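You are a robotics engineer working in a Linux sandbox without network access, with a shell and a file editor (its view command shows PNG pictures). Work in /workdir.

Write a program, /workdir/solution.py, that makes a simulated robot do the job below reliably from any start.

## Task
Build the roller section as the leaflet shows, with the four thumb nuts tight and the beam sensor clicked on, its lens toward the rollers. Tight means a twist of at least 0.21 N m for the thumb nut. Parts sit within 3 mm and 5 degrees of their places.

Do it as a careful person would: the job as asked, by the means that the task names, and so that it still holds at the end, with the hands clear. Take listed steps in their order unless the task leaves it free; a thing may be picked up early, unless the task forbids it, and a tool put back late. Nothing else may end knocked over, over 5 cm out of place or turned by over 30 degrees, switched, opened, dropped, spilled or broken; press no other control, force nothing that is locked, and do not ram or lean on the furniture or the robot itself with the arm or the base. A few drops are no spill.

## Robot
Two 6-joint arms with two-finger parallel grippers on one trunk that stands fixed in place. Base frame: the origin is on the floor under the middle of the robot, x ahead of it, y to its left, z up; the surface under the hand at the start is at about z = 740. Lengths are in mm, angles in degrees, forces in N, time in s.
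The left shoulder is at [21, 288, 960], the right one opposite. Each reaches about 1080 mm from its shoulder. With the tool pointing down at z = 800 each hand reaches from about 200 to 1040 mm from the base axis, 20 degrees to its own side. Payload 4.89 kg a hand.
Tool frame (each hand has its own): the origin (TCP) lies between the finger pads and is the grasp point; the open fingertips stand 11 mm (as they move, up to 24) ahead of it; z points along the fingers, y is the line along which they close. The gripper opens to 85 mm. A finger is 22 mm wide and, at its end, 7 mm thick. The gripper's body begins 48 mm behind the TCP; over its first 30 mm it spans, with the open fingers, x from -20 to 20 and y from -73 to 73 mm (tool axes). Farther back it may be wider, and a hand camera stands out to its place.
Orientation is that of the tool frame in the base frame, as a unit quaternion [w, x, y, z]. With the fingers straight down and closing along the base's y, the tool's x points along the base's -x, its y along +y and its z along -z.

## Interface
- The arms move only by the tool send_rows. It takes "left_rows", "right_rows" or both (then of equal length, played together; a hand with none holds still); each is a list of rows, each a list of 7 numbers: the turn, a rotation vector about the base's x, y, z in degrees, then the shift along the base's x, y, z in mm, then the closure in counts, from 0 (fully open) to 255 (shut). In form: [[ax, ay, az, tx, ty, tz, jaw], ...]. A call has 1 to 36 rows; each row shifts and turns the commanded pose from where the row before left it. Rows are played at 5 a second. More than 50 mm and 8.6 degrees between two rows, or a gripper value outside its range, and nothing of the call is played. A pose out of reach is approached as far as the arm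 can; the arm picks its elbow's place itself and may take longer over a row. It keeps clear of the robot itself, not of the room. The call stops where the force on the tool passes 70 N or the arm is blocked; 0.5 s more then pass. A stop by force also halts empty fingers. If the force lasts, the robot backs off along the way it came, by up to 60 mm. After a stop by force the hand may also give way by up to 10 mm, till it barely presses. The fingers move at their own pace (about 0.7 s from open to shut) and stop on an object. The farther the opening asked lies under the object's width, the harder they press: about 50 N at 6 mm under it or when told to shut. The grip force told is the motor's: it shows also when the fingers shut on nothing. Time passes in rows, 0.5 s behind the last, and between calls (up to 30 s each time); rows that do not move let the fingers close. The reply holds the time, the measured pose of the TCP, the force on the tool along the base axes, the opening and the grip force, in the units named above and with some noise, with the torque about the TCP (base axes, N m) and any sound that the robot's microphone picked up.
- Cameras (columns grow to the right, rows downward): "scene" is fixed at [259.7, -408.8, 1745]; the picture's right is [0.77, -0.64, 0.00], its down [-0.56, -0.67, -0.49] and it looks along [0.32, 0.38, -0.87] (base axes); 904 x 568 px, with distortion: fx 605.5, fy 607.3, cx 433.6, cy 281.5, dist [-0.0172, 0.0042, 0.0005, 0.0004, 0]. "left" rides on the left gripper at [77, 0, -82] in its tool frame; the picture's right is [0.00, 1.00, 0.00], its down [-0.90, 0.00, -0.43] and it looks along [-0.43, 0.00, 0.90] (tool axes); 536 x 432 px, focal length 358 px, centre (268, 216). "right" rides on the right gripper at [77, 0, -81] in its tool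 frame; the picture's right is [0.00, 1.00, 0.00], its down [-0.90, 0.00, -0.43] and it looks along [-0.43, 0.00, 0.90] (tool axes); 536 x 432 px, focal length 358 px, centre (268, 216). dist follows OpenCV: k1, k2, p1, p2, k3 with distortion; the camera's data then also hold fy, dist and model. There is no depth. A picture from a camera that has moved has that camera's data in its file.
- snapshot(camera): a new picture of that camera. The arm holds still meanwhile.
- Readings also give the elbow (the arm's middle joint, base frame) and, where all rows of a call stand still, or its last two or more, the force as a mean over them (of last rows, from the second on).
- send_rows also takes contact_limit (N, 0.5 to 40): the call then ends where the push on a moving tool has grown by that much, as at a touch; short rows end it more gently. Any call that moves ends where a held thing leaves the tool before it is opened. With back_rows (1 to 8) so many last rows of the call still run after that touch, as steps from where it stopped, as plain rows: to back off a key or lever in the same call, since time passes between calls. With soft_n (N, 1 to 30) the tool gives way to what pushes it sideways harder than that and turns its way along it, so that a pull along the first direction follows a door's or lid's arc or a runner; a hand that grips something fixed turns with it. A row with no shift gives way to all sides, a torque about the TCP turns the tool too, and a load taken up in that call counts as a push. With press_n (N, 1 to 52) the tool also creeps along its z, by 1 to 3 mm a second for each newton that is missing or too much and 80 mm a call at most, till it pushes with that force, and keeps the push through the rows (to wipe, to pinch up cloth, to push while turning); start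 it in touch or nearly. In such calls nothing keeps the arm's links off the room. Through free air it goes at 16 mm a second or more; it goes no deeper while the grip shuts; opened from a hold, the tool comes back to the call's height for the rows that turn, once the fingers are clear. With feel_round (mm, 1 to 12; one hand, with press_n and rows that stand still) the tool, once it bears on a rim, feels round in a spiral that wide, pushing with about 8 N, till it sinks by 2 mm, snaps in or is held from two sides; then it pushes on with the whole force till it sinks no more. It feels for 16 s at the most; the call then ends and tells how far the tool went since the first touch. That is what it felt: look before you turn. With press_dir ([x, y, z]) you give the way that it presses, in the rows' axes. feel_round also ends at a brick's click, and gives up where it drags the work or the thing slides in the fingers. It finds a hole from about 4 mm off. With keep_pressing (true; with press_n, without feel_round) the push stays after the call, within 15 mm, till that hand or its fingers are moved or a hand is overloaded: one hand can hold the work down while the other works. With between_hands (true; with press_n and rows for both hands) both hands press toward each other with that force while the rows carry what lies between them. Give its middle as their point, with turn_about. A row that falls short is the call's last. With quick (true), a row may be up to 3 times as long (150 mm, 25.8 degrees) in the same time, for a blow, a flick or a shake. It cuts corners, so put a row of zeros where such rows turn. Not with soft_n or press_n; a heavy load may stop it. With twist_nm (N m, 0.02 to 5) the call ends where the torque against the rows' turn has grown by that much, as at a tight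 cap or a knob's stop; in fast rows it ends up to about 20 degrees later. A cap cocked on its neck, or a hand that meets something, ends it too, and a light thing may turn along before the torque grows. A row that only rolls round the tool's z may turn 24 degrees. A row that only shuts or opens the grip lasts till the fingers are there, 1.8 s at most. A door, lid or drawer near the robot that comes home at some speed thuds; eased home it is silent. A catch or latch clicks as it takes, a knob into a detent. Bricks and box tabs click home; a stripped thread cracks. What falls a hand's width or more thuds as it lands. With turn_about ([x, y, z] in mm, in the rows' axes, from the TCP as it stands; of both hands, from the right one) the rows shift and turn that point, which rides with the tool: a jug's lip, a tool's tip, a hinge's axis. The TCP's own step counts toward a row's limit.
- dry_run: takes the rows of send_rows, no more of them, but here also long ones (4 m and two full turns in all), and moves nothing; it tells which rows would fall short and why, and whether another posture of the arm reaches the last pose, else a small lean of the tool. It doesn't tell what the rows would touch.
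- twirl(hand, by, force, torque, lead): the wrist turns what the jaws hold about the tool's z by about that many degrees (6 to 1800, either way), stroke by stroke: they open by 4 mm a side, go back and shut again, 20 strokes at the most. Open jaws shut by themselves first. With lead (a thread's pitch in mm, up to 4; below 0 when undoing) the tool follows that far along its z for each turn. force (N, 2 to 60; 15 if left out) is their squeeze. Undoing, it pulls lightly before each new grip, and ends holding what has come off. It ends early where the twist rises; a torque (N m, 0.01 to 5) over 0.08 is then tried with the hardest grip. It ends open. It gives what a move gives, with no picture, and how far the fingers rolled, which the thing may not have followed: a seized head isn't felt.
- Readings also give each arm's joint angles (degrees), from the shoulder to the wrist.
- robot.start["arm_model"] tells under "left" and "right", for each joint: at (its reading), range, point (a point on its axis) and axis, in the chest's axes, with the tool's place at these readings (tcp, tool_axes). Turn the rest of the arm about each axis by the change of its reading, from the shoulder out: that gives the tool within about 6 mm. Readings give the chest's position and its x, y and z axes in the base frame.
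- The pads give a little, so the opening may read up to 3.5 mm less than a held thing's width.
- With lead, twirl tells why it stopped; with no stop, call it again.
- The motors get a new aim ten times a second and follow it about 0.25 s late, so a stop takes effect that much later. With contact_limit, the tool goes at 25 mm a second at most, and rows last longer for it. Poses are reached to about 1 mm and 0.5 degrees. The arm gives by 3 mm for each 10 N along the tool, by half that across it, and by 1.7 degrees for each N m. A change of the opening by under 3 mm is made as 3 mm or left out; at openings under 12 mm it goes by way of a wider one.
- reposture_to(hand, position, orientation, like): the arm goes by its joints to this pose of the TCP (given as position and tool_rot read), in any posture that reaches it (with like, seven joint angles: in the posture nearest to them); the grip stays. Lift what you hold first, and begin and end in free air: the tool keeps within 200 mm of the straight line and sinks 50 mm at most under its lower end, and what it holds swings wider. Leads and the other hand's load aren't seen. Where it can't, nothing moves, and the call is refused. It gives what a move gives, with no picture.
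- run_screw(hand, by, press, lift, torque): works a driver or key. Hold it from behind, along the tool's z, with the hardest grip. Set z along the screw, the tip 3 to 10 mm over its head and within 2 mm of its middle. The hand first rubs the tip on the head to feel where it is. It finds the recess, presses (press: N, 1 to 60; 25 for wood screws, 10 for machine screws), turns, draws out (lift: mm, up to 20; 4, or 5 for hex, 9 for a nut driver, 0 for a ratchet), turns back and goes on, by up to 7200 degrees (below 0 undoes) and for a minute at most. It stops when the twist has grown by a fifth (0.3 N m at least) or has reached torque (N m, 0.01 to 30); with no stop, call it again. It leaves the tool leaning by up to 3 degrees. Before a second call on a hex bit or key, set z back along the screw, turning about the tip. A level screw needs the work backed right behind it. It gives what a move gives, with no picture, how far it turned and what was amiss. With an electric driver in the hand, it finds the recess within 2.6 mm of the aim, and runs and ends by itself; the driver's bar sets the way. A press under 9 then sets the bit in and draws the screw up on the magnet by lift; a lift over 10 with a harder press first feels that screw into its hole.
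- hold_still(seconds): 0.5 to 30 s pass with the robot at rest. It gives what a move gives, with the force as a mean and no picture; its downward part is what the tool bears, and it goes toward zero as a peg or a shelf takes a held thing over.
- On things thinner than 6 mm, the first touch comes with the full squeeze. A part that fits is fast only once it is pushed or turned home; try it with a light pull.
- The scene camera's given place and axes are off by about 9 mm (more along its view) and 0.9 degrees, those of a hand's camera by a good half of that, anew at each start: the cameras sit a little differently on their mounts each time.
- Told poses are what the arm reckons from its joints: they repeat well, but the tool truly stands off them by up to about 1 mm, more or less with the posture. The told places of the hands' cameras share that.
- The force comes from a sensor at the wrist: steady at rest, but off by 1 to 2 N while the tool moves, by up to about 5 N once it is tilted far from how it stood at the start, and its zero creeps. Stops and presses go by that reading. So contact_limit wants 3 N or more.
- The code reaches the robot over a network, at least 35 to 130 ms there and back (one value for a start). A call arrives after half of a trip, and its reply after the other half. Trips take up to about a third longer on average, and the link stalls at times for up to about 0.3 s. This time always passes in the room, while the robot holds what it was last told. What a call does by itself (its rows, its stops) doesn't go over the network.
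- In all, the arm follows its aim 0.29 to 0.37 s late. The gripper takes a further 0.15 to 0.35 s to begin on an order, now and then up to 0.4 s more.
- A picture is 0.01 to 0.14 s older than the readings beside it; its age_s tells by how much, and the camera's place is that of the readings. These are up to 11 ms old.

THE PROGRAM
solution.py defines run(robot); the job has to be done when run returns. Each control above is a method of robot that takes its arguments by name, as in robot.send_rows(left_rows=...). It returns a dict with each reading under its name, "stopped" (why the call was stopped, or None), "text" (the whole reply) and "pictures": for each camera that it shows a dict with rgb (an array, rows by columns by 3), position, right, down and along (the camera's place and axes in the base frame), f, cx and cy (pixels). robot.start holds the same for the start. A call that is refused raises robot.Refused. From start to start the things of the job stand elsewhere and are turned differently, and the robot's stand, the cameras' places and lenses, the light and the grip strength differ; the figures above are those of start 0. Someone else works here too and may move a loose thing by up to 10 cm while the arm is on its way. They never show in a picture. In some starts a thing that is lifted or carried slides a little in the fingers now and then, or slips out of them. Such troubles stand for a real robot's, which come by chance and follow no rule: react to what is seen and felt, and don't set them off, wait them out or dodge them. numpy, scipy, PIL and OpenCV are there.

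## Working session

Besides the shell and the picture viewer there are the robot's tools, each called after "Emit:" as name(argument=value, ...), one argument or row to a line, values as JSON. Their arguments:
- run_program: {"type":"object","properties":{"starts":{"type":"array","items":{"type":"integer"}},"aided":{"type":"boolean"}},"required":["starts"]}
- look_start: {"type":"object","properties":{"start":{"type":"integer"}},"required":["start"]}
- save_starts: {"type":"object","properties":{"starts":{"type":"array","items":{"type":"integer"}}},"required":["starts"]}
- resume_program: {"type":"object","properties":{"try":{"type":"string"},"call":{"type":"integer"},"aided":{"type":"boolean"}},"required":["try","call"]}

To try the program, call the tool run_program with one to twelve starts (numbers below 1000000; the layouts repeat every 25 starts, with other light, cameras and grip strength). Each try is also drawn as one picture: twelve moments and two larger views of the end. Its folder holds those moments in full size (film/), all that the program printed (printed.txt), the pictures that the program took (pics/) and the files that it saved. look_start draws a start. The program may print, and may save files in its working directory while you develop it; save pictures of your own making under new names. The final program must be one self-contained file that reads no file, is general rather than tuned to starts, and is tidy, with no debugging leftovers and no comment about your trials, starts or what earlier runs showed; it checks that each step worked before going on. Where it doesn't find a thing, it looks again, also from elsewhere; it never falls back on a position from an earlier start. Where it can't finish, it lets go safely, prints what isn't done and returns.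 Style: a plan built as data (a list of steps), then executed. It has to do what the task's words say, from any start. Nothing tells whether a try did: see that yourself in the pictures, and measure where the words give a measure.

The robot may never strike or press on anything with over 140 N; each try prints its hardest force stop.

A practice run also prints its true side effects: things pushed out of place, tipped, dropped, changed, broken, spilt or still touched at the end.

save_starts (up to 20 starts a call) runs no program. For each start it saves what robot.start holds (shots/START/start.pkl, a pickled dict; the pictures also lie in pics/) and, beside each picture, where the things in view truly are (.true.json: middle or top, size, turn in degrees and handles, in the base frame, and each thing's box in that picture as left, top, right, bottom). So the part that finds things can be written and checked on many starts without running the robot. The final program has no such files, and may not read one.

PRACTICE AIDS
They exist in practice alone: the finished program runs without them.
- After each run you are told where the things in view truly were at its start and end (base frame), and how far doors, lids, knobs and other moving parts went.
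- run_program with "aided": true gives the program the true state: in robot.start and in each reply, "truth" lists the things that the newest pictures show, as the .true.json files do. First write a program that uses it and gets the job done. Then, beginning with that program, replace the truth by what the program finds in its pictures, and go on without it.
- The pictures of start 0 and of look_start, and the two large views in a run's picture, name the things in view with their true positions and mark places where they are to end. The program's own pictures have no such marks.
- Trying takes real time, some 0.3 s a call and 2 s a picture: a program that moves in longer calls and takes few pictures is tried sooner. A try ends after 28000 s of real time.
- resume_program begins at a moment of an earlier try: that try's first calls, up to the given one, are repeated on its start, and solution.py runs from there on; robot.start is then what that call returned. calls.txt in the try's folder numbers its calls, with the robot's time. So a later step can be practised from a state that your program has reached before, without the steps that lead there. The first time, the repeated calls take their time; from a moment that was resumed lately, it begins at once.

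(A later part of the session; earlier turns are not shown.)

```bash
cd /workdir/dev; ls; wc -l src/*.py; cat src/10_head.py src/20_shapes.py src/25_parts.py
```

```text
build.py
c1.py
c2.py
c3.py
c4.py
d1.py
d10.py
d11.py
d2.py
d3.py
d4.py
d5.py
d6.py
d7.py
d8.py
d9.py
dd.sh
ds.py
geo.py
kin.py
lg.sh
m1.py
m2.py
m3.py
m4.py
m5.py
mounts.pkl
r1.py
rect.py
s2.py
sheet.py
showpics.py
sol.py
src
x1.py
x10.py
x11.py
x12.py
x13.py
x2.py
x3.py
x4.py
x5.py
x6.py
x7.py
x8.py
x9.py
xb2.py
xbase.py
   77 src/10_head.py
  142 src/20_shapes.py
   70 src/25_parts.py
  217 src/30_view.py
  207 src/35_find.py
  118 src/40_hand.py
  831 total
"""Builds the roller section of the leaflet with two arms and their hand cameras.

Lengths are in mm, angles in degrees, forces in N. A pose is a 4 x 4 matrix.
"""
import itertools
import math
from collections import namedtuple
from functools import cached_property, lru_cache

import cv2
import numpy as np
from scipy.spatial import cKDTree
from scipy.spatial.transform import Rotation

X, Y, Z = np.eye(3)


# ------------------------------------------------------------------------------------ poses

def pose(turn=None, at=(0, 0, 0)):
    result = np.eye(4)
    if turn is not None:
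        result[:3, :3] = turn
    result[:3, 3] = at
    return result


def shift(x=0.0, y=0.0, z=0.0):
    return pose(at=(x, y, z))


def turn(axis, degrees=1.0):
    return pose(Rotation.from_rotvec(np.asarray(axis, float) * degrees, degrees=True).as_matrix())


def inverse(p):
    return pose(p[:3, :3].T, -p[:3, :3].T @ p[:3, 3])


def apply(p, points):
    return np.asarray(points, float) @ p[:3, :3].T + p[:3, 3]


def moved(p, by):
    """The pose p shifted along the base axes."""
    return pose(p[:3, :3], p[:3, 3] + by)


def turn_vector(matrix):
    return Rotation.from_matrix(matrix[:3, :3]).as_rotvec(degrees=True)


def nudged(p, step):
    """The pose p shifted and turned along its own axes by six small amounts."""
    return p @ pose(turn(step[3:])[:3, :3], step[:3])


def offset(start, end):
    """The six amounts by which start has to be nudged to become end."""
    between = inverse(start) @ end
    return np.r_[between[:3, 3], turn_vector(between)]


def heading(vector):
    return math.degrees(math.atan2(vector[1], vector[0]))


def unit(vector):
    return vector / (np.linalg.norm(vector, axis=-1, keepdims=True) + 1e-12)


def flat(x, y, z, yaw):
    return shift(x, y, z) @ turn(Z, yaw)


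def ramp(values, low, high):
    return np.clip((values - low) / (high - low), 0, 1)


# ------------------------------------------------------------------------------------ shapes

class Solid:
    """A convex prism: a counter-clockwise polygon in the plane across an axis, drawn along it."""

    def __init__(self, polygon, axis, low, high, round_=False, edged=True):
        a, b, along = np.roll(np.eye(3), -(axis + 1), 0)
        polygon = np.asarray(polygon, float)
        ring = polygon[:, :1] * a + polygon[:, 1:] * b
        sides = unit(np.cross(np.roll(ring, -1, 0) - ring, along))
        self.planes = np.vstack([np.c_[sides, -(sides * ring).sum(1)], np.r_[-along, low], np.r_[along, -high]])
        self.corners = np.vstack([ring + low * along, ring + high * along])
        self.barrel = (ring.mean(0), along, np.linalg.norm(ring[0] - ring.mean(0)), low, high) if round_ else None
        self.edges = []
        for i, (p, q) in enumerate(zip(ring, np.roll(ring, -1, 0)) if edged else ()):
            self.edges += [(p + h * along, q + h * along, sides[i], s * along) for h, s in ((low, -1), (high, 1))]
            if not round_:
                self.edges.append((p + low * along, p + high * along, sides[i], sides[i - 1]))


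def box(x, y, z, edged=True):
    return Solid([(x[0], y[0]), (x[1], y[0]), (x[1], y[1]), (x[0], y[1])], 2, *z, edged=edged)


def circle(middle, radius, count=20):
    angles = np.arange(count) * 2 * math.pi / count
    return np.asarray(middle, float) + radius * np.c_[np.cos(angles), np.sin(angles)]


def cylinder(middle, radius, axis, low, high):
    return Solid(circle(middle, radius), axis, low, high, round_=True)


def mark(polygon, axis, level, facing):
    """The edges of a hole or a patch on a face."""
    a, b, along = np.roll(np.eye(3), -(axis + 1), 0)
    ring = np.asarray(polygon, float) @ np.array([a, b]) + level * along
    return [(p, q, facing * along, facing * along) for p, q in zip(ring, np.roll(ring, -1, 0))]


class Shape:
    """A union of solids, with points along its edges and points at which it shines."""

    def __init__(self, solids, marks=(), spacing=3.0, shiny=()):
        self.solids, self.spacing, self.shiny = solids, spacing, np.reshape(shiny, (-1, 3))
        self.corners = np.vstack([s.corners for s in solids])
        self.low, self.high = self.corners.min(0), self.corners.max(0)
        self.spheres = [(s.corners.mean(0), np.linalg.norm(s.corners - s.corners.mean(0), axis=1).max())
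                        for s in solids]
        rows = [self.dotted(*edge) for s in solids for edge in s.edges]
        dots = np.vstack(rows) if rows else np.zeros((0, 12))
        across = unit(dots[:, 6:9] - dots[:, 9:12])
        rise = unit(dots[:, 6:9] + dots[:, 9:12])
        buried = np.any([self.depth(dots[:, :3] + 0.3 * way) > -0.02 for way in (across, -across, rise)], 0)
        self.dots = np.vstack([dots[~buried]] + [self.dotted(*edge) for edge in marks])

    def dotted(self, p, q, face, other_face):
        count = max(1, int(np.linalg.norm(q - p) / self.spacing))
        points = p + ((np.arange(count) + 0.5) / count)[:, None] * (q - p)
        return np.c_[points, np.tile(np.r_[unit(q - p), face, other_face], (count, 1))]

    def depth(self, points, within=np.inf):
        """How deep the points lie in the shape; outside, about minus their distance."""
        best = np.full(len(points), -min(within, 1e3))
        for solid, (middle, radius) in zip(self.solids, self.spheres):
            near = np.flatnonzero(((points - middle) ** 2).sum(1) < (radius + within) ** 2)
            if len(near):
                inside = -(points[near] @ solid.planes[:, :3].T + solid.planes[:, 3]).max(1)
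                best[near] = np.maximum(best[near], inside)
        return best

    def hides(self, eye, points, shrink=0.25):
        """Which of the points cannot be seen from the eye."""
        hidden = np.zeros(len(points), bool)
        rays = points - eye
        ways = unit(rays)
        for solid, (middle, radius) in zip(self.solids, self.spheres):
            to_middle = middle - eye
            near = np.flatnonzero(to_middle @ to_middle - (ways @ to_middle) ** 2 < (radius + abs(shrink)) ** 2)
            if len(near):
                slope = rays[near] @ solid.planes[:, :3].T + 1e-9
                meet = -(solid.planes[:, :3] @ eye + solid.planes[:, 3] + shrink) / slope
                enter = np.where(slope < 0, meet, 0).max(1)
                leave = np.where(slope > 0, meet, 1).min(1)
                hidden[near] |= enter < leave
        return hidden

    def outline(self, eye):
        """Visible edge points, their directions and, for those on a silhouette, the way out of it."""
        rows = [self.dots]
        for solid in self.solids:
            if solid.barrel and solid.edges:
                middle, along, radius, low, high = solid.barrel
                toward = eye - middle - along * ((eye - middle) @ along)
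                share = radius / max(np.linalg.norm(toward), radius * 1.01)
                for side in (-1, 1):
                    out = share * unit(toward) + side * math.sqrt(1 - share ** 2) * np.cross(along, unit(toward))
                    foot = middle + radius * out
                    rows.append(self.dotted(foot + low * along, foot + high * along,
                                            out + unit(toward), out - unit(toward)))
        dots = np.vstack(rows)
        facing = np.stack([((eye - dots[:, :3]) * dots[:, k:k + 3]).sum(1) > 0 for k in (6, 9)])
        dots, rim = dots[facing.any(0)], (facing.sum(0) == 1)[facing.any(0)]
        seen = ~self.hides(eye, dots[:, :3])
        return dots[seen, :3], dots[seen, 3:6], ((dots[:, 6:9] + dots[:, 9:12]) * rim[:, None])[seen]


class Body:
    """A shape at a pose."""

    def __init__(self, kind, at, shape=None):
        self.kind, self.pose, self.shape = kind, at, shape or SHAPES[kind]

    @property
    def at(self):
        return self.pose[:3, 3]

    @property
    def radius(self):
        """How far the body extends from its origin, as seen from above."""
        return np.linalg.norm(self.shape.corners @ self.pose[:2, :3].T, axis=1).max()

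    def hides(self, eye, points, shrink=0.25):
        back = inverse(self.pose)
        return self.shape.hides(apply(back, eye), apply(back, points), shrink)

    def draw_top(self, heights, corner, cell=1.0):
        """Raises a map of heights, whose first cell lies at corner, to the body's top."""
        back = inverse(self.pose)
        for solid in self.shape.solids:
            spots = (apply(self.pose, solid.corners)[:, :2] - corner) / cell
            i, j = np.maximum(np.ceil(spots.min(0)), 0).astype(int)
            k, m = np.minimum(np.floor(spots.max(0)) + 1, heights.shape).astype(int)
            if i < k and j < m:
                x, y = corner[0] + cell * np.arange(i, k)[:, None], corner[1] + cell * np.arange(j, m)
                top, bottom = np.inf, -np.inf
                for a, b, c, d in solid.planes @ back:
                    level = -(a * x + b * y + d) / (c if abs(c) > 1e-6 else 1e-6)
                    top, bottom = (top, np.maximum(bottom, level)) if c < -1e-6 else (np.minimum(top, level), bottom)
                np.maximum(heights[i:k, j:m], np.where(top > bottom, top, -np.inf), out=heights[i:k, j:m])


# ------------------------------------------------------------------------------------ the parts
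# The frame's x runs from the sensor's end to the end stop, its y toward the sensor's side, and
# its origin lies on the table. Every other part has its origin in its middle and x along itself.

TABLE = 740.0
SLOTS = [-147.0 + 42 * i for i in range(8)]
SIDE_Y, SIDE_TOP, SLOT_FLOOR = 84.5, 46.0, 32.0
STUD_X, STUD_TOP = 126.0, 97.0
STOP_X, STOP_FLOOR = 174.0, 16.0
PEG_X, PEG_TOP = -177.0, 58.0


def frame_shape():
    solids = []
    gaps = [(x - 4.3, x + 4.3) for x in SLOTS] + [(STOP_X - 3.45, STOP_X + 3.45)]
    ends = [-190] + [x for gap in gaps for x in gap] + [190]
    for y in (-SIDE_Y, SIDE_Y):
        across = (y - 8, y + 8)
        solids.append(box((-190, 190), across, (4, STOP_FLOOR)))
        solids.append(box((-190, gaps[-1][0]), across, (STOP_FLOOR, SLOT_FLOOR)))
        for a, b in zip(ends[::2], ends[1::2]):
            cut_a, cut_b = (2 if abs(x) < 190 else 0.01 for x in (a, b))
            tooth = [(STOP_FLOOR, a), (SIDE_TOP - cut_a, a), (SIDE_TOP, a + cut_a),
                     (SIDE_TOP, b - cut_b), (SIDE_TOP - cut_b, b), (STOP_FLOOR, b)]
            solids.append(Solid(tooth, 1, *across))
        solids += [cylinder((x, y), 3, 2, SIDE_TOP, STUD_TOP) for x in (-STUD_X, STUD_X)]
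    solids += [box((x - 15, x + 15), (8 - SIDE_Y, SIDE_Y - 8), (4, 12)) for x in (-160, 0, 160)]
    solids.append(box((PEG_X - 4, PEG_X + 4), (SIDE_Y - 4, SIDE_Y + 4), (SIDE_TOP, PEG_TOP)))
    return Shape(solids, spacing=4.0)


def roller_shape():
    steps = ((12.5, 71.3), (10.4, 75), (4, 88.5))
    return Shape([cylinder((0, 0), radius, 0, -half, half) for radius, half in steps], spacing=2.0,
                 shiny=[(side * x, 0, 0) for x in (80, 82, 84, 86) for side in (-1, 1)])


def holes(level):
    return [edge for x in (-STUD_X, STUD_X) for edge in mark(circle((x, 0), 3.6), 2, level, 1)]


def nut_shape():
    corners = circle((0, 0), 1, 16) * np.tile([14.0, 12.4], 8)[:, None]
    lobes = [Solid(corners[(i + np.array([-1, 0, 1, 7, 8, 9])) % 16], 2, -3.3, 7) for i in (0, 2, 4, 6)]
    hub = Solid(circle((0, 0), 7, 8), 2, -8, -3.3, edged=False)
    brass = mark(circle((0, 0), 5.15), 2, 8, 1) + mark(circle((0, 0), 2.9), 2, 8, 1)
    return Shape(lobes + [hub], brass, spacing=1.5, shiny=[(x, y, 8) for x, y in circle((0, 0), 4, 8)])


def sensor_shape():
    socket = mark([(-4.3, -4.3), (4.3, -4.3), (4.3, 4.3), (-4.3, 4.3)], 2, -19.5, -1)
    return Shape([box((-10.5, 10.5), (-12.5, 12.5), (-19.5, 19.5))], socket, spacing=1.5)


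ROLLER_CAPS = Shape([box(x, (-9, 9), (0, 1)) for x in ((-76, -71.5), (71.5, 76))])
SHAPES = {
    'frame': frame_shape(),
    'lane roller': roller_shape(),
    'brake roller': roller_shape(),
    'keeper bar': Shape([box((-160, 160), (-8, 8), (-4, 4))], holes(4)),
    'guide rail': Shape([box((-160, 160), (-8, 8), (0, 14))]
                        + [box((x - 12, x + 12), (-8, 8), (-14, 0)) for x in (-STUD_X, STUD_X)], holes(14)),
    'thumb nut': nut_shape(),
    'end stop': Shape([box((-74, 74), (-9, 9), (-27.5, 27.5)), box((-91, 91), (-3, 3), (-27.5, 16))]),
    'beam sensor': sensor_shape(),
    'tray': Shape([box((-90, 90), (-100, 100), (0, 4.5))] + [box(x, (-100, 100), (4.5, 28)) for x in ((-90, -78), (78, 90))]),
    'leaflet': Shape([Solid([(0, 0), (187, 0), (146, 258)], 0, -210, 210)], spacing=8.0),
}
```

```bash
cd /workdir/dev; cat src/30_view.py
```

```text
# ------------------------------------------------------------------------------------ pictures

def tip_lead(width):
    """How far the fingertips stand ahead of the TCP at an opening."""
    return float(np.interp(width, (0, 16, 30, 45, 60, 72, 86), (24.0, 23.9, 23.2, 21.5, 18.7, 15.6, 11.0)))


def finger_shadow(width):
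    """Boxes in the tool frame that cover all of the gripper that its own camera sees."""
    inner, tip = width / 2, tip_lead(width)
    solids = []
    for side in (-1, 1):
        for half_x, thickness, z in ((11, 8, (-40, 0)), (9, 16, (-45, -12)), (20, 60, (-90, -38))):
            y = sorted((side * inner, side * (inner + thickness)))
            solids.append(box((-half_x, half_x), y, (tip + z[0], tip + z[1]), edged=False))
    return Shape(solids)


# How much a pixel looks like a kind of thing. Its light is 1 and its two tints are 0 on the bare bench.
LOOKS = {
    'frame': lambda light, red, gold: ramp(-red - gold, 0.27, 0.4),
    'tray': lambda light, red, gold: ramp(gold, 0.04, 0.1) * ramp(-gold, -0.4, -0.3) * ramp(-red, -0.3, -0.2),
    'leaflet': lambda light, red, gold: ramp(0.3 * (light - 1) - red - gold, 0.04, 0.14) * ramp(light, 0.8, 0.95),
    'lane roller': lambda light, red, gold: (np.maximum(ramp(-red - gold, 0.04, 0.12), ramp(-light, -0.75, -0.55))
                                             * ramp(red + gold, -0.45, -0.33) * ramp(-red - gold, -0.3, -0.15)),
    'brake roller': lambda light, red, gold: ramp(red, 0.15, 0.3) * ramp(gold, 0.04, 0.11) * ramp(-gold, -0.4, -0.3),
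    'keeper bar': lambda light, red, gold: (ramp(0.3 * (light - 1) - red - gold, 0.06, 0.18) * ramp(light, 0.8, 1)
                                            * ramp(red + gold, -0.4, -0.3)),
    'guide rail': lambda light, red, gold: ramp(gold - 0.8 * red, 0.1, 0.22) * ramp(red, -0.25, -0.15),
    'thumb nut': lambda light, red, gold: (np.maximum(ramp(-red - gold, -0.02, 0.05), ramp(-light, -0.45, -0.3))
                                           * ramp(-light, -1.0, -0.8) * ramp(-abs(red + gold + 0.1), -0.35, -0.22)),
    'black': lambda light, red, gold: cv2.GaussianBlur(ramp(-light, -0.55, -0.25), (0, 0), 1),
    'end stop': lambda light, red, gold: ramp(red, 0.25, 0.45) * ramp(-gold, -0.14, -0.07),
    'beam sensor': lambda light, red, gold: ramp(-red, 0.16, 0.3) * ramp(gold, -0.12, -0.03),
}


class View:
    """A picture of a hand camera. The camera's pose is the tool's, followed by the hand's mount."""

    def __init__(self, picture, tool, width, hand):
        self.rgb = picture['rgb'].astype(np.float32)
        self.f, self.centre = picture['f'], np.array([picture['cx'], picture['cy']]) - 0.5
        self.size = np.array(self.rgb.shape[1::-1])
        self.tool, self.hand = tool, hand
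        self.fingers = Body('fingers', tool, finger_shadow(width))
        self.smooth = cv2.GaussianBlur(self.rgb, (0, 0), 0.7)
        self.looks = {}

    @property
    def camera(self):
        return self.tool @ self.hand.mount

    @property
    def eye(self):
        return self.camera[:3, 3]

    def project(self, points):
        local = apply(inverse(self.camera), points)
        return self.f * local[..., :2] / np.maximum(local[..., 2:], 1.0) + self.centre

    def on_level(self, pixels, z):
        """Where the rays of the pixels meet the level z."""
        pixels = np.asarray(pixels, float)
        rays = np.concatenate([(pixels - self.centre) / self.f, np.ones(pixels.shape[:-1] + (1,))], -1)
        rays = rays @ self.camera[:3, :3].T
        return self.eye + rays * ((z - self.eye[2]) / np.minimum(rays[..., 2:], -1e-3))

    @cached_property
    def pixels(self):
        return np.stack(np.meshgrid(np.arange(self.size[0]), np.arange(self.size[1])), -1)

    @cached_property
    def uncovered(self):
        """1 where the fingers are not in the way, else 0."""
        mask = np.ones(self.size[::-1], np.uint8)
        for solid in self.fingers.shape.solids:
            corners = self.project(apply(self.tool, solid.corners)).clip(-1e4, 1e4)
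            cv2.fillConvexPoly(mask, cv2.convexHull(corners.astype(np.int32)), 0)
        return cv2.erode(mask, np.ones((13, 13), np.uint8)).astype(np.float32)

    @cached_property
    def steepness(self):
        """A weight for each pixel that falls off quickly as its ray leaves the vertical."""
        return (unit(self.on_level(self.pixels, TABLE) - self.eye)[..., 2] ** 12 * self.uncovered).astype(np.float32)

    @cached_property
    def tints(self):
        """Light, red over green and green over blue, all against the colour of the bench."""
        spots, colours = self.on_level(self.pixels[::6, ::6], TABLE), self.smooth[::6, ::6]
        r, g, b = np.moveaxis(colours + 1, 2, 0)
        bench = (self.uncovered[::6, ::6] > 0) & (abs(spots[..., 0] - 820) < 320) & (abs(spots[..., 1]) < 620)
        beige = bench & (abs(r / g - 1.13) < 0.17) & (abs(b / g - 0.84) < 0.14) & (g > 60)
        r, g, b = np.moveaxis(self.smooth / np.median(colours[beige if beige.sum() > 50 else g > 0], 0), 2, 0)
        most = np.maximum(np.maximum(r, g), b) + 0.08
        return (r + g + b) / 3, (r - g) / most, (g - b) / most

    @cached_property
    def grain(self):
        """The direction of the picture's edges, as cosine and sine of twice their angle; 0 where it is plain."""
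        root = np.sqrt(self.smooth + 10)
        x, y = (cv2.Sobel(root, -1, *order, scale=1 / 8) for order in ((1, 0), (0, 1)))
        xx, xy, yy = ((a * b).sum(2) for a, b in ((x, x), (x, y), (y, y)))
        return np.dstack([xx - yy, 2 * xy]) / (xx + yy + 0.4)[..., None]

    def likeness(self, kind):
        if kind not in self.looks:
            look = LOOKS[kind](*self.tints).astype(np.float32)
            self.looks[kind] = cv2.morphologyEx(look, cv2.MORPH_CLOSE, np.ones((3, 3), np.uint8))
        return self.looks[kind]

    def shows(self, points, others=(), border=4):
        pixels = self.project(points)
        seen = ((pixels >= border) & (pixels < self.size - 1 - border)).all(1)
        for body, grow in [(self.fingers, 2.0)] + [(other, 1.0) for other in others if other.kind != 'tray']:
            which = np.flatnonzero(seen)
            seen[which] = ~body.hides(self.eye, points[which], -grow)
        return seen


def sample(image, pixels):
    pixels = pixels.astype(np.float32)
    return cv2.remap(image, pixels[..., 0], pixels[..., 1], cv2.INTER_LINEAR, borderMode=cv2.BORDER_REPLICATE)


class Edges:
    """Points along those edges of a body that a picture should show, to be sought in it.

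    Slope tells by how many pixels each moves across its edge per mm. The three ways of seeking
    set by how many pixels it misses the picture's edge, and how clear that edge is (0 to 1).
    """

    def __init__(self, view, body, others=()):
        local, ways, outs = body.shape.outline(apply(inverse(body.pose), view.eye))
        points = apply(body.pose, local)
        pixels = view.project(points)
        along = view.project(apply(body.pose, local + 0.1 * ways)) - pixels
        keep = view.shows(points, others) & (np.linalg.norm(along, axis=1) > 0.02)
        self.view, self.body = view, body
        self.local, self.ways, self.points, self.pixels = local[keep], ways[keep], points[keep], pixels[keep]
        self.outs, self.along = outs[keep] @ body.pose[:3, :3].T, unit(along[keep])
        self.across = self.along[:, ::-1] * (-1, 1)
        moves = [(view.project(self.points + 0.1 * axis) - self.pixels) / 0.1 for axis in (X, Y, Z)]
        self.slope = np.stack([(move * self.across).sum(1) for move in moves], 1)
        self.miss, self.weight = np.zeros((2, keep.sum()))
        self.counted = np.ones(keep.sum(), bool)

    def seek(self, image, reach, strength_of, clear):
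        if not self.counted.any():
            return self
        steps = np.arange(-reach - 1.0, reach + 1.01, 0.5)
        lines = self.pixels[:, None] + steps[None, :, None] * self.across[:, None]
        profile = sum(sample(image, lines + s * self.along[:, None]) for s in (-1, 0, 1)) / 3
        strength = strength_of(profile[:, 2:] - profile[:, :-2]) / clear
        peak = (strength[:, 1:-1] >= strength[:, :-2]) & (strength[:, 1:-1] > strength[:, 2:])
        merit = np.minimum(strength[:, 1:-1], 3) * peak * np.exp(-0.8 * (steps[2:-2] / reach) ** 2)
        best = merit.argmax(1) + 1
        before, top, after = (strength[np.arange(len(best)), best + k] for k in (-1, 0, 1))
        self.miss = steps[best + 1] + 0.25 * np.clip((before - after) / (before - 2 * top + after - 1e-9), -1, 1)
        self.weight = np.clip(top - 0.25, 0, 1) * (merit.max(1) > 0) * self.counted
        return self

    def by_colour(self, reach):
        """Seeks the silhouette where the body's colour ends."""
        outward = np.sign((self.slope * self.outs).sum(1))
        self.counted = outward != 0
        return self.seek(self.view.likeness(self.body.kind), reach, lambda change: -change * outward[:, None], 0.12)

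    def by_contrast(self, reach):
        """Seeks the nearest clear edge. Edges that blur into a neighbour are left out."""
        i, j = cKDTree(self.pixels).query_pairs(5.0, output_type='ndarray').T
        gap = np.abs(((self.pixels[i] - self.pixels[j]) * self.across[i]).sum(1))
        close = (gap > 0.6) & (gap < 2.4) & (np.abs((self.along[i] * self.along[j]).sum(1)) > 0.97)
        self.counted[i[close]] = self.counted[j[close]] = False
        return self.seek(self.view.smooth, reach, lambda change: np.linalg.norm(change, axis=2), 16.0)

    def ends(self):
        """For each end of a long body, or for all of a small one: its edge points and its shiny points."""
        shape = self.body.shape
        for end in (-1, 1) if shape.high[0] > 40 else (0,):
            group, shiny = (end * points[:, 0] >= 0.76 * abs(end) * shape.high[0] for points in (self.local, shape.shiny))
            if group.sum() > 15:
                yield group, shape.shiny[shiny]

    def by_pattern(self, reach):
        """Seeks the pattern of each end as a whole."""
        shifts = np.array(list(itertools.product(range(-reach, reach + 1), repeat=2)))
        for group, shiny in self.ends():
            fits = self.agreement(group, shifts)
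            spots = self.view.project(apply(self.body.pose, shiny))
            dullness = ramp(-sample(self.view.tints[0], spots[:, None] + shifts), -1.0, -0.5).mean(0)
            best = (fits - 0.2 * dullness - 0.05 * ((shifts / reach) ** 2).sum(1)).argmax()
            self.miss[group], self.weight[group] = self.across[group] @ shifts[best], ramp(fits[best], 0.1, 0.4)
        return self

    def agreement(self, group, shifts):
        """How well the picture's edges run along those of a group of points, at each shift."""
        u, v = self.across[group].T
        grain = sample(self.view.grain, self.pixels[group, None] + shifts)
        fits = (grain * np.c_[u * u - v * v, 2 * u * v][:, None]).sum(2)
        lengthwise = np.abs(self.ways[group, 0]) > 0.7
        return sum(fits[part].sum(0) / (part.sum() + 1) for part in (lengthwise, ~lengthwise)) / 2

    def equations(self, axes, softness):
        """Weighted rows that tie a nudge of the pose 'axes' to the misses."""
        slope, arm = self.slope @ axes[:3, :3], apply(inverse(axes), self.points)
        weight = np.sqrt(self.weight / (1 + (self.miss / softness) ** 2))
        return np.c_[slope, np.radians(np.cross(arm, slope))] * weight[:, None], self.miss * weight


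def rounds(way, *reaches):
    return tuple((way, reach) for reach in reaches)


FINE = rounds(Edges.by_contrast, 3, 2, 2)
```

```bash
cd /workdir/dev; cat src/35_find.py src/40_hand.py
```

```text
# ------------------------------------------------------------------------------------ finding things

BENCH = np.array([(380.0, -760.0), (1240.0, 760.0)])

# A stance is a way to rest on the bench: a pose, and how far a thing may be off it along and
# about the base axes, if it lies along x.
LYING, LEANING = np.array([10, 10, 0.5, 0.2, 0.2, 30]), np.array([10, 10, 6, 0.01, 4, 10])
ROLLER_STANCES = [(shift(z=17), LEANING), (shift(z=12.5), LYING), (shift(z=24), LYING), (shift(z=20.5), LEANING / 2)]
SENSOR_STANCES = [(shift(z=11) @ turn(Y, 90), LYING), (shift(z=20), LYING),
                  (shift(z=13) @ turn(Y, 90) @ turn(Z, 90), LYING)]

# Per kind: how many there are, their stances, the level and the headings at which they are
# sought, and the rounds by which a fit closes in from a first guess.
Search = namedtuple('Search', 'count stances level yaws coarse')
BY_COLOUR, BY_PATTERN = rounds(Edges.by_colour, 16, 10, 6, 4), rounds(Edges.by_pattern, 14, 8, 4)
SEARCH = {
    'frame': Search(1, [(shift(), LYING)], 25, (0, 180), BY_COLOUR),
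    'keeper bar': Search(2, [(shift(z=4), LYING)], 6, (0, 180), BY_COLOUR[1:]),
    'guide rail': Search(2, [(shift(z=14), LYING)], 22, (0, 180), BY_COLOUR),
    'end stop': Search(1, [(shift(z=28), LYING)], 28, (0, 180), rounds(Edges.by_colour, 30, 22) + BY_COLOUR),
    'beam sensor': Search(1, SENSOR_STANCES, 11, (0, 180), BY_COLOUR),
    'leaflet': Search(1, [(shift(), LYING)], 1, (-135, -45), BY_COLOUR),
    'thumb nut': Search(4, [(shift(z=8), LYING)], 13, (0, 1), BY_PATTERN[1:]),
    'lane roller': Search(7, ROLLER_STANCES, 17, (0, 180), BY_PATTERN),
    'brake roller': Search(1, ROLLER_STANCES, 17, (0, 180), BY_PATTERN),
    'tray': Search(2, [(shift(), LYING), (turn(Z, 90), LYING)], 10, (0, 180), BY_COLOUR),
}
BELIEVED = 0.38


def chart(views, kind, level, area, cell):
    """A map, on a level, of how much each spot looks like the kind. Steep looks count most."""
    size = tuple(int(n) for n in np.subtract(area[1], area[0])[::-1] / cell)
    to_base = np.array([[0, cell, area[0][0]], [cell, 0, area[0][1]], [0, 0, level], [0, 0, 1]])
    total, weight = np.zeros((2, size[1], size[0]), np.float32)
    for view in views:
        lens = np.array([[view.f, 0, view.centre[0]], [0, view.f, view.centre[1]], [0, 0, 1]])
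        warp = lens @ inverse(view.camera)[:3] @ to_base
        for layer, image in ((total, view.likeness(kind) * view.steepness), (weight, view.steepness)):
            layer += cv2.warpPerspective(image, warp, size, flags=cv2.INTER_LINEAR | cv2.WARP_INVERSE_MAP)
    return (total + 0.3e-3) / (weight + 1e-3)


def stencil(body, level, cell):
    """Weights that are positive on the body, as seen from above, and negative around it.

    What stands high above the level is left out, for it shifts with the viewpoint.
    """
    def distance_to(cells):
        return cv2.distanceTransform((~cells).astype(np.uint8), cv2.DIST_L2, 3) * cell / 3

    half = int((body.radius + 14) / cell)
    heights = np.full((6 * half + 3,) * 2, -np.inf)
    body.draw_top(heights, np.full(2, -(half + 1 / 3) * cell), cell / 3)
    inside = np.isfinite(heights) & (heights < level + 60)
    around = (distance_to(np.isfinite(heights)) > 3) & (distance_to(inside) < 11)
    weights = inside / inside.sum() - around / around.sum()
    return 9 * cv2.resize(weights, (2 * half + 1,) * 2, interpolation=cv2.INTER_AREA).astype(np.float32)


def turned(weights, yaw):
    return cv2.warpAffine(weights, cv2.getRotationMatrix2D((len(weights) // 2,) * 2, yaw, 1), weights.shape)


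def covered(bodies, size, area, cell):
    """The cells of a map that the bodies cover."""
    heights = np.full(size, -np.inf)
    for body in bodies:
        body.draw_top(heights, area[0], cell)
    return np.isfinite(heights)


def spot(views, kind, known=(), area=BENCH):
    """Guesses, the best first, of where on the bench a thing of the kind lies."""
    search = SEARCH[kind]
    model = Body(kind, search.stances[0][0])
    cell = 1.5 if model.radius < 40 else 2.5
    look = chart(views, kind, TABLE + search.level, area, cell)
    look[covered([body for body in known if body.kind not in ('frame', 'tray')], look.shape, area, cell)] = 0.3
    cues = [(look, stencil(model, search.level, cell))]
    if kind == 'lane roller':
        caps = stencil(Body(kind, model.pose, ROLLER_CAPS), search.level, cell)
        cues.append((chart(views, 'black', TABLE + search.level + 6, area, cell), 1.3 * caps))
    best, best_yaw = np.zeros((2, *look.shape), np.float32)
    for yaw in np.arange(*search.yaws, min(15.0, math.degrees(6 / model.radius))):
        score = sum(cv2.filter2D(look, -1, turned(weights, yaw)) for look, weights in cues)
        best_yaw[score > best] = yaw
        np.maximum(best, score, out=best)
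    while best.max() > 0.2:
        peak = np.unravel_index(best.argmax(), best.shape)
        place = flat(*(area[0] + cell * np.array(peak)), TABLE, best_yaw[peak])
        yield place
        taken = covered([Body(kind, place @ model.pose)], best.shape, area, cell)
        taken[peak] = True
        best[cv2.dilate(taken.astype(np.uint8), np.ones((5, 5), np.uint8)) > 0] = 0


def fit(body, views, leeway, others=(), schedule=FINE):
    """Moves the body till its edges lie on those in the pictures.

    Leeway tells how far it may be off at first, along and about its own axes.
    """
    first, stiffness = body.pose, 1 / np.square(leeway)
    for way, reach in schedule:
        matrix, pull = np.diag(stiffness), -stiffness * offset(first, body.pose)
        for view in views:
            rows, misses = way(Edges(view, body, others), reach).equations(body.pose, reach / 4)
            matrix, pull = matrix + rows.T @ rows / 4, pull + rows.T @ misses / 4
        body.pose = nudged(body.pose, np.linalg.solve(matrix, pull))


def in_own_axes(leeway, rest):
    """The leeway along and about the axes of a body that is turned by rest."""
    return (np.reshape(leeway, (2, 3)) @ np.abs(rest[:3, :3]).round()).ravel()


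def belief(body, views, others=()):
    """How well the pictures bear out the body's edges and the pattern of its ends (0 to 1)."""
    hits, counts = np.zeros((2, 3))
    for view in views:
        edges = Edges(view, body, others).by_contrast(2)
        good = edges.weight * (np.abs(edges.miss) < 0.6 + 0.5 * np.linalg.norm(edges.slope, axis=1))
        lengthwise = np.abs(edges.ways[:, 0]) > 0.7
        for i, group in enumerate((lengthwise, ~lengthwise)):
            hits[i], counts[i] = hits[i] + good[group].sum(), counts[i] + edges.counted[group].sum()
        for group, _ in edges.ends():
            hits[2] += edges.agreement(group, np.zeros((1, 2)))[0] * group.sum()
            counts[2] += group.sum()
    along, across, pattern = hits / (counts + 3)
    return float(math.sqrt(along * across) + pattern) / 2


def best_views(body, views, count=3):
    """The pictures that show most of the body, from near by and from above."""
    points = apply(body.pose, body.shape.corners)
    worth = np.array([view.shows(points).mean() * unit(view.eye - body.at)[2] ** 2 / np.linalg.norm(view.eye - body.at)
                      for view in views])
    return [views[i] for i in np.argsort(-worth)[:count] if worth[i] > 0.3 * worth.max()]


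def near(body, bodies, within=20.0):
    return [other for other in bodies
            if other is not body and np.linalg.norm(other.at - body.at) < body.radius + other.radius + within]


def clash(body, other):
    """Whether two bodies would stand in each other."""
    inner = np.outer(np.linspace(-0.8, 0.8, 17), body.shape.high * X) + (body.shape.low + body.shape.high) / 2
    if body.kind == other.kind == 'tray':
        return np.linalg.norm(body.at - other.at) < 170
    return (other.shape.depth(apply(inverse(other.pose) @ body.pose, inner), 0) > 0).mean() > 0.1


def best_stance(kind, place, views, known):
    """The body that explains a guess best, and the belief in it."""
    tries = []
    for rest, leeway in SEARCH[kind].stances:
        body = Body(kind, place @ rest)
        own, others = best_views(body, views), near(body, known)
        fit(body, own, in_own_axes(leeway, rest), others, SEARCH[kind].coarse + FINE)
        tries.append((belief(body, own, others) - 0.005 * leeway[2], body))
        if tries[0][0] < 0.15 and kind.endswith('roller'):
            break
    return max(tries, key=lambda entry: entry[0])


def find(views, kind, count, known, area=BENCH):
    """Up to count things of the kind that the pictures show, besides the known bodies."""
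    guesses, found = [], []
    for place in itertools.islice(spot(views, kind, known, area), count + (16 if kind == 'lane roller' else 6)):
        guesses.append(best_stance(kind, place, views, known))
        found = []
        for trust, body in sorted(guesses, key=lambda entry: -entry[0]):
            if trust > BELIEVED - 0.1 * (kind == 'tray') and not any(clash(body, other) for other in near(body, known + found)):
                found.append(body)
                body.trust = trust
        if len(found) >= count and found[count - 1].trust > 0.52:
            break
    return found[:count]


def calibrate(hand, views, frame):
    """Finds how the hand's camera really sits, from pictures of the frame taken from many sides.

    The unknowns are the frame's pose, the camera's mount and a little play of the arm at each picture.
    """
    told, standing = [view.tool for view in views], frame.pose
    count = 12 + 6 * len(views)
    for way, reach in rounds(Edges.by_colour, 20, 14, 10, 7, 5, 4) + rounds(Edges.by_contrast, 3, 3, 2, 2, 2):
        play = np.repeat((0.05, 0.01) if reach > 3 else (0.3, 0.03), 3)
        leeway = np.r_[30, 30, 0.03, 0.01, 0.01, 30, 5, 5, 5, 0.6, 0.6, 0.6, np.tile(play, len(views))]
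        strayed = [offset(standing, frame.pose), offset(MOUNT, hand.mount)]
        strayed += [offset(tool, view.tool) for tool, view in zip(told, views)]
        matrix, pull = np.diag(leeway ** -2), -np.concatenate(strayed) / leeway ** 2
        for i, view in enumerate(views):
            edges = way(Edges(view, frame), reach)
            (own, misses), (mount, _), (arm, _) = (edges.equations(axes, reach / 4)
                                                   for axes in (frame.pose, view.camera, view.tool))
            rows = np.zeros((len(misses), count))
            rows[:, :12], rows[:, 12 + 6 * i:18 + 6 * i] = np.c_[own, -mount], -arm
            matrix, pull = matrix + rows.T @ rows, pull + rows.T @ misses
        steps = np.linalg.solve(matrix, pull).reshape(-1, 6)
        frame.pose, hand.mount = nudged(frame.pose, steps[0]), nudged(hand.mount, steps[1])
        for view, step in zip(views, steps[2:]):
            view.tool = nudged(view.tool, step)


# ------------------------------------------------------------------------------------ the arms

MOUNT = pose(np.array([[0, -0.90262, -0.43043], [1, 0, 0], [0, -0.43043, 0.90262]]), (77, 0, -82))
DOWN = pose(np.diag([-1.0, 1.0, -1.0]))
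HAND_LENGTH, WRIST_LENGTH, ARM_OFFSET, FULL_STRETCH = 242.0, 100.0, 134.0, 811.0


def pointing(at, yaw=0.0, pitch=0.0):
    """A tool pose with the fingers down, leaning by pitch toward the heading yaw."""
    return flat(*at, yaw) @ turn(Y, -pitch) @ DOWN


class Trouble(Exception):
    """Something did not work out as it should."""


class Link:
    """The robot and its newest readings."""

    def __init__(self, robot):
        self.robot, self.readings = robot, robot.start

    def call(self, control, **arguments):
        try:
            reply = getattr(self.robot, control)(**arguments)
        except self.robot.Refused as refusal:
            raise Trouble(f'{control} was refused: {refusal}') from refusal
        if 'left_position' in reply:
            self.readings = reply
        return reply


class Hand:
    """One arm with its gripper and camera."""

    def __init__(self, link, name):
        self.link, self.name = link, name
        self.side = 1 if name == 'left' else -1
        self.base = np.add(link.readings['chest position'], link.robot.start['arm_model'][name]['point'][0])
        self.mount, self.jaw = MOUNT.copy(), 0

    def reading(self, what):
        return np.array(self.link.readings[f'{self.name}_{what}'], float)

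    @property
    def tool(self):
        w, x, y, z = self.reading('tool_rot')
        return pose(Rotation.from_quat([x, y, z, w]).as_matrix(), self.reading('position'))

    @property
    def width(self):
        return float(self.reading('grip_width'))

    def posture(self, tool):
        """How far the arm is stretched at a tool pose, and how far its wrist is rolled and bent."""
        wrist = tool[:3, 3] - HAND_LENGTH * tool[:3, 2] - self.base
        aside = math.asin(min(1.0, ARM_OFFSET / math.hypot(*wrist[:2])))
        bearing = math.atan2(wrist[1], wrist[0]) + self.side * aside
        ahead = np.array([math.cos(bearing), math.sin(bearing), 0])
        across = np.array([-ahead[1], ahead[0], 0])
        link = unit(np.cross(tool[:3, 2], across))
        end = wrist - WRIST_LENGTH * link
        roll = heading((-link @ tool[:3, 0], -link @ tool[:3, 1]))
        return math.hypot(end @ ahead, end[2]), roll, math.degrees(math.asin(across @ tool[:3, 2]))

    def reaches(self, tool):
        stretch, roll, bend = self.posture(tool)
        return 230 < stretch <= FULL_STRETCH and abs(roll) < 168 and abs(bend) < 62 and tool[1, 3] * self.side > -230

    def pulled_in(self, tool):
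        """The pose, shifted toward the arm's base as far as is needed to reach it."""
        inward = unit((self.base - tool[:3, 3] + HAND_LENGTH * tool[:3, 2]) * (1, 1, 0))
        for _ in range(3):
            tool = moved(tool, inward * 1.1 * max(0.0, self.posture(tool)[0] - FULL_STRETCH + 1))
        return tool

    def looking_at(self, target, distance, yaw, pitch=0.0):
        """The tool pose at which the camera has the target in the middle of its picture."""
        tool = pointing((0, 0, 0), yaw, pitch)
        return moved(tool, target - apply(tool @ self.mount, distance * Z))

    def send(self, rows, **options):
        """Plays rows of turns and shifts. Gives the reason if they were stopped."""
        rows = [[*map(float, row), self.jaw] for row in rows]
        for first in range(0, len(rows), 36):
            stopped = self.link.call('send_rows', **{f'{self.name}_rows': rows[first:first + 36]}, **options)['stopped']
            if stopped:
                return stopped
        return None

    def rows_through(self, goals, step=45.0, turn_step=8.0):
        rows, start = [], self.tool
        for goal in goals:
            change = np.r_[turn_vector(goal @ inverse(start)), goal[:3, 3] - start[:3, 3]]
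            count = math.ceil(max(np.linalg.norm(change[:3]) / turn_step, np.linalg.norm(change[3:]) / step, 0.01))
            rows += [change / count] * count
            start = goal
        return rows

    def go(self, *goals, step=45.0, rest=0, **options):
        return self.send(self.rows_through(goals, step) + [np.zeros(6)] * rest, **options)

    def slide(self, by, step=45.0, rest=0, **options):
        return self.go(moved(self.tool, by), step=step, rest=rest, **options)

    def set_opening(self, width):
        self.jaw = int(round(np.clip(255 * (1 - width / 85.3), 0, 255)))

    def grip(self, width):
        self.set_opening(width)
        self.send([np.zeros(6)])

    def snap(self):
        picture = self.link.call('snapshot', camera=self.name)['pictures'][self.name]
        axes = Rotation.from_matrix(np.stack([picture[k] for k in ('right', 'down', 'along')], 1)).as_matrix()
        return View(picture, pose(axes @ MOUNT[:3, :3].T, self.reading('position')), self.width, self)
```

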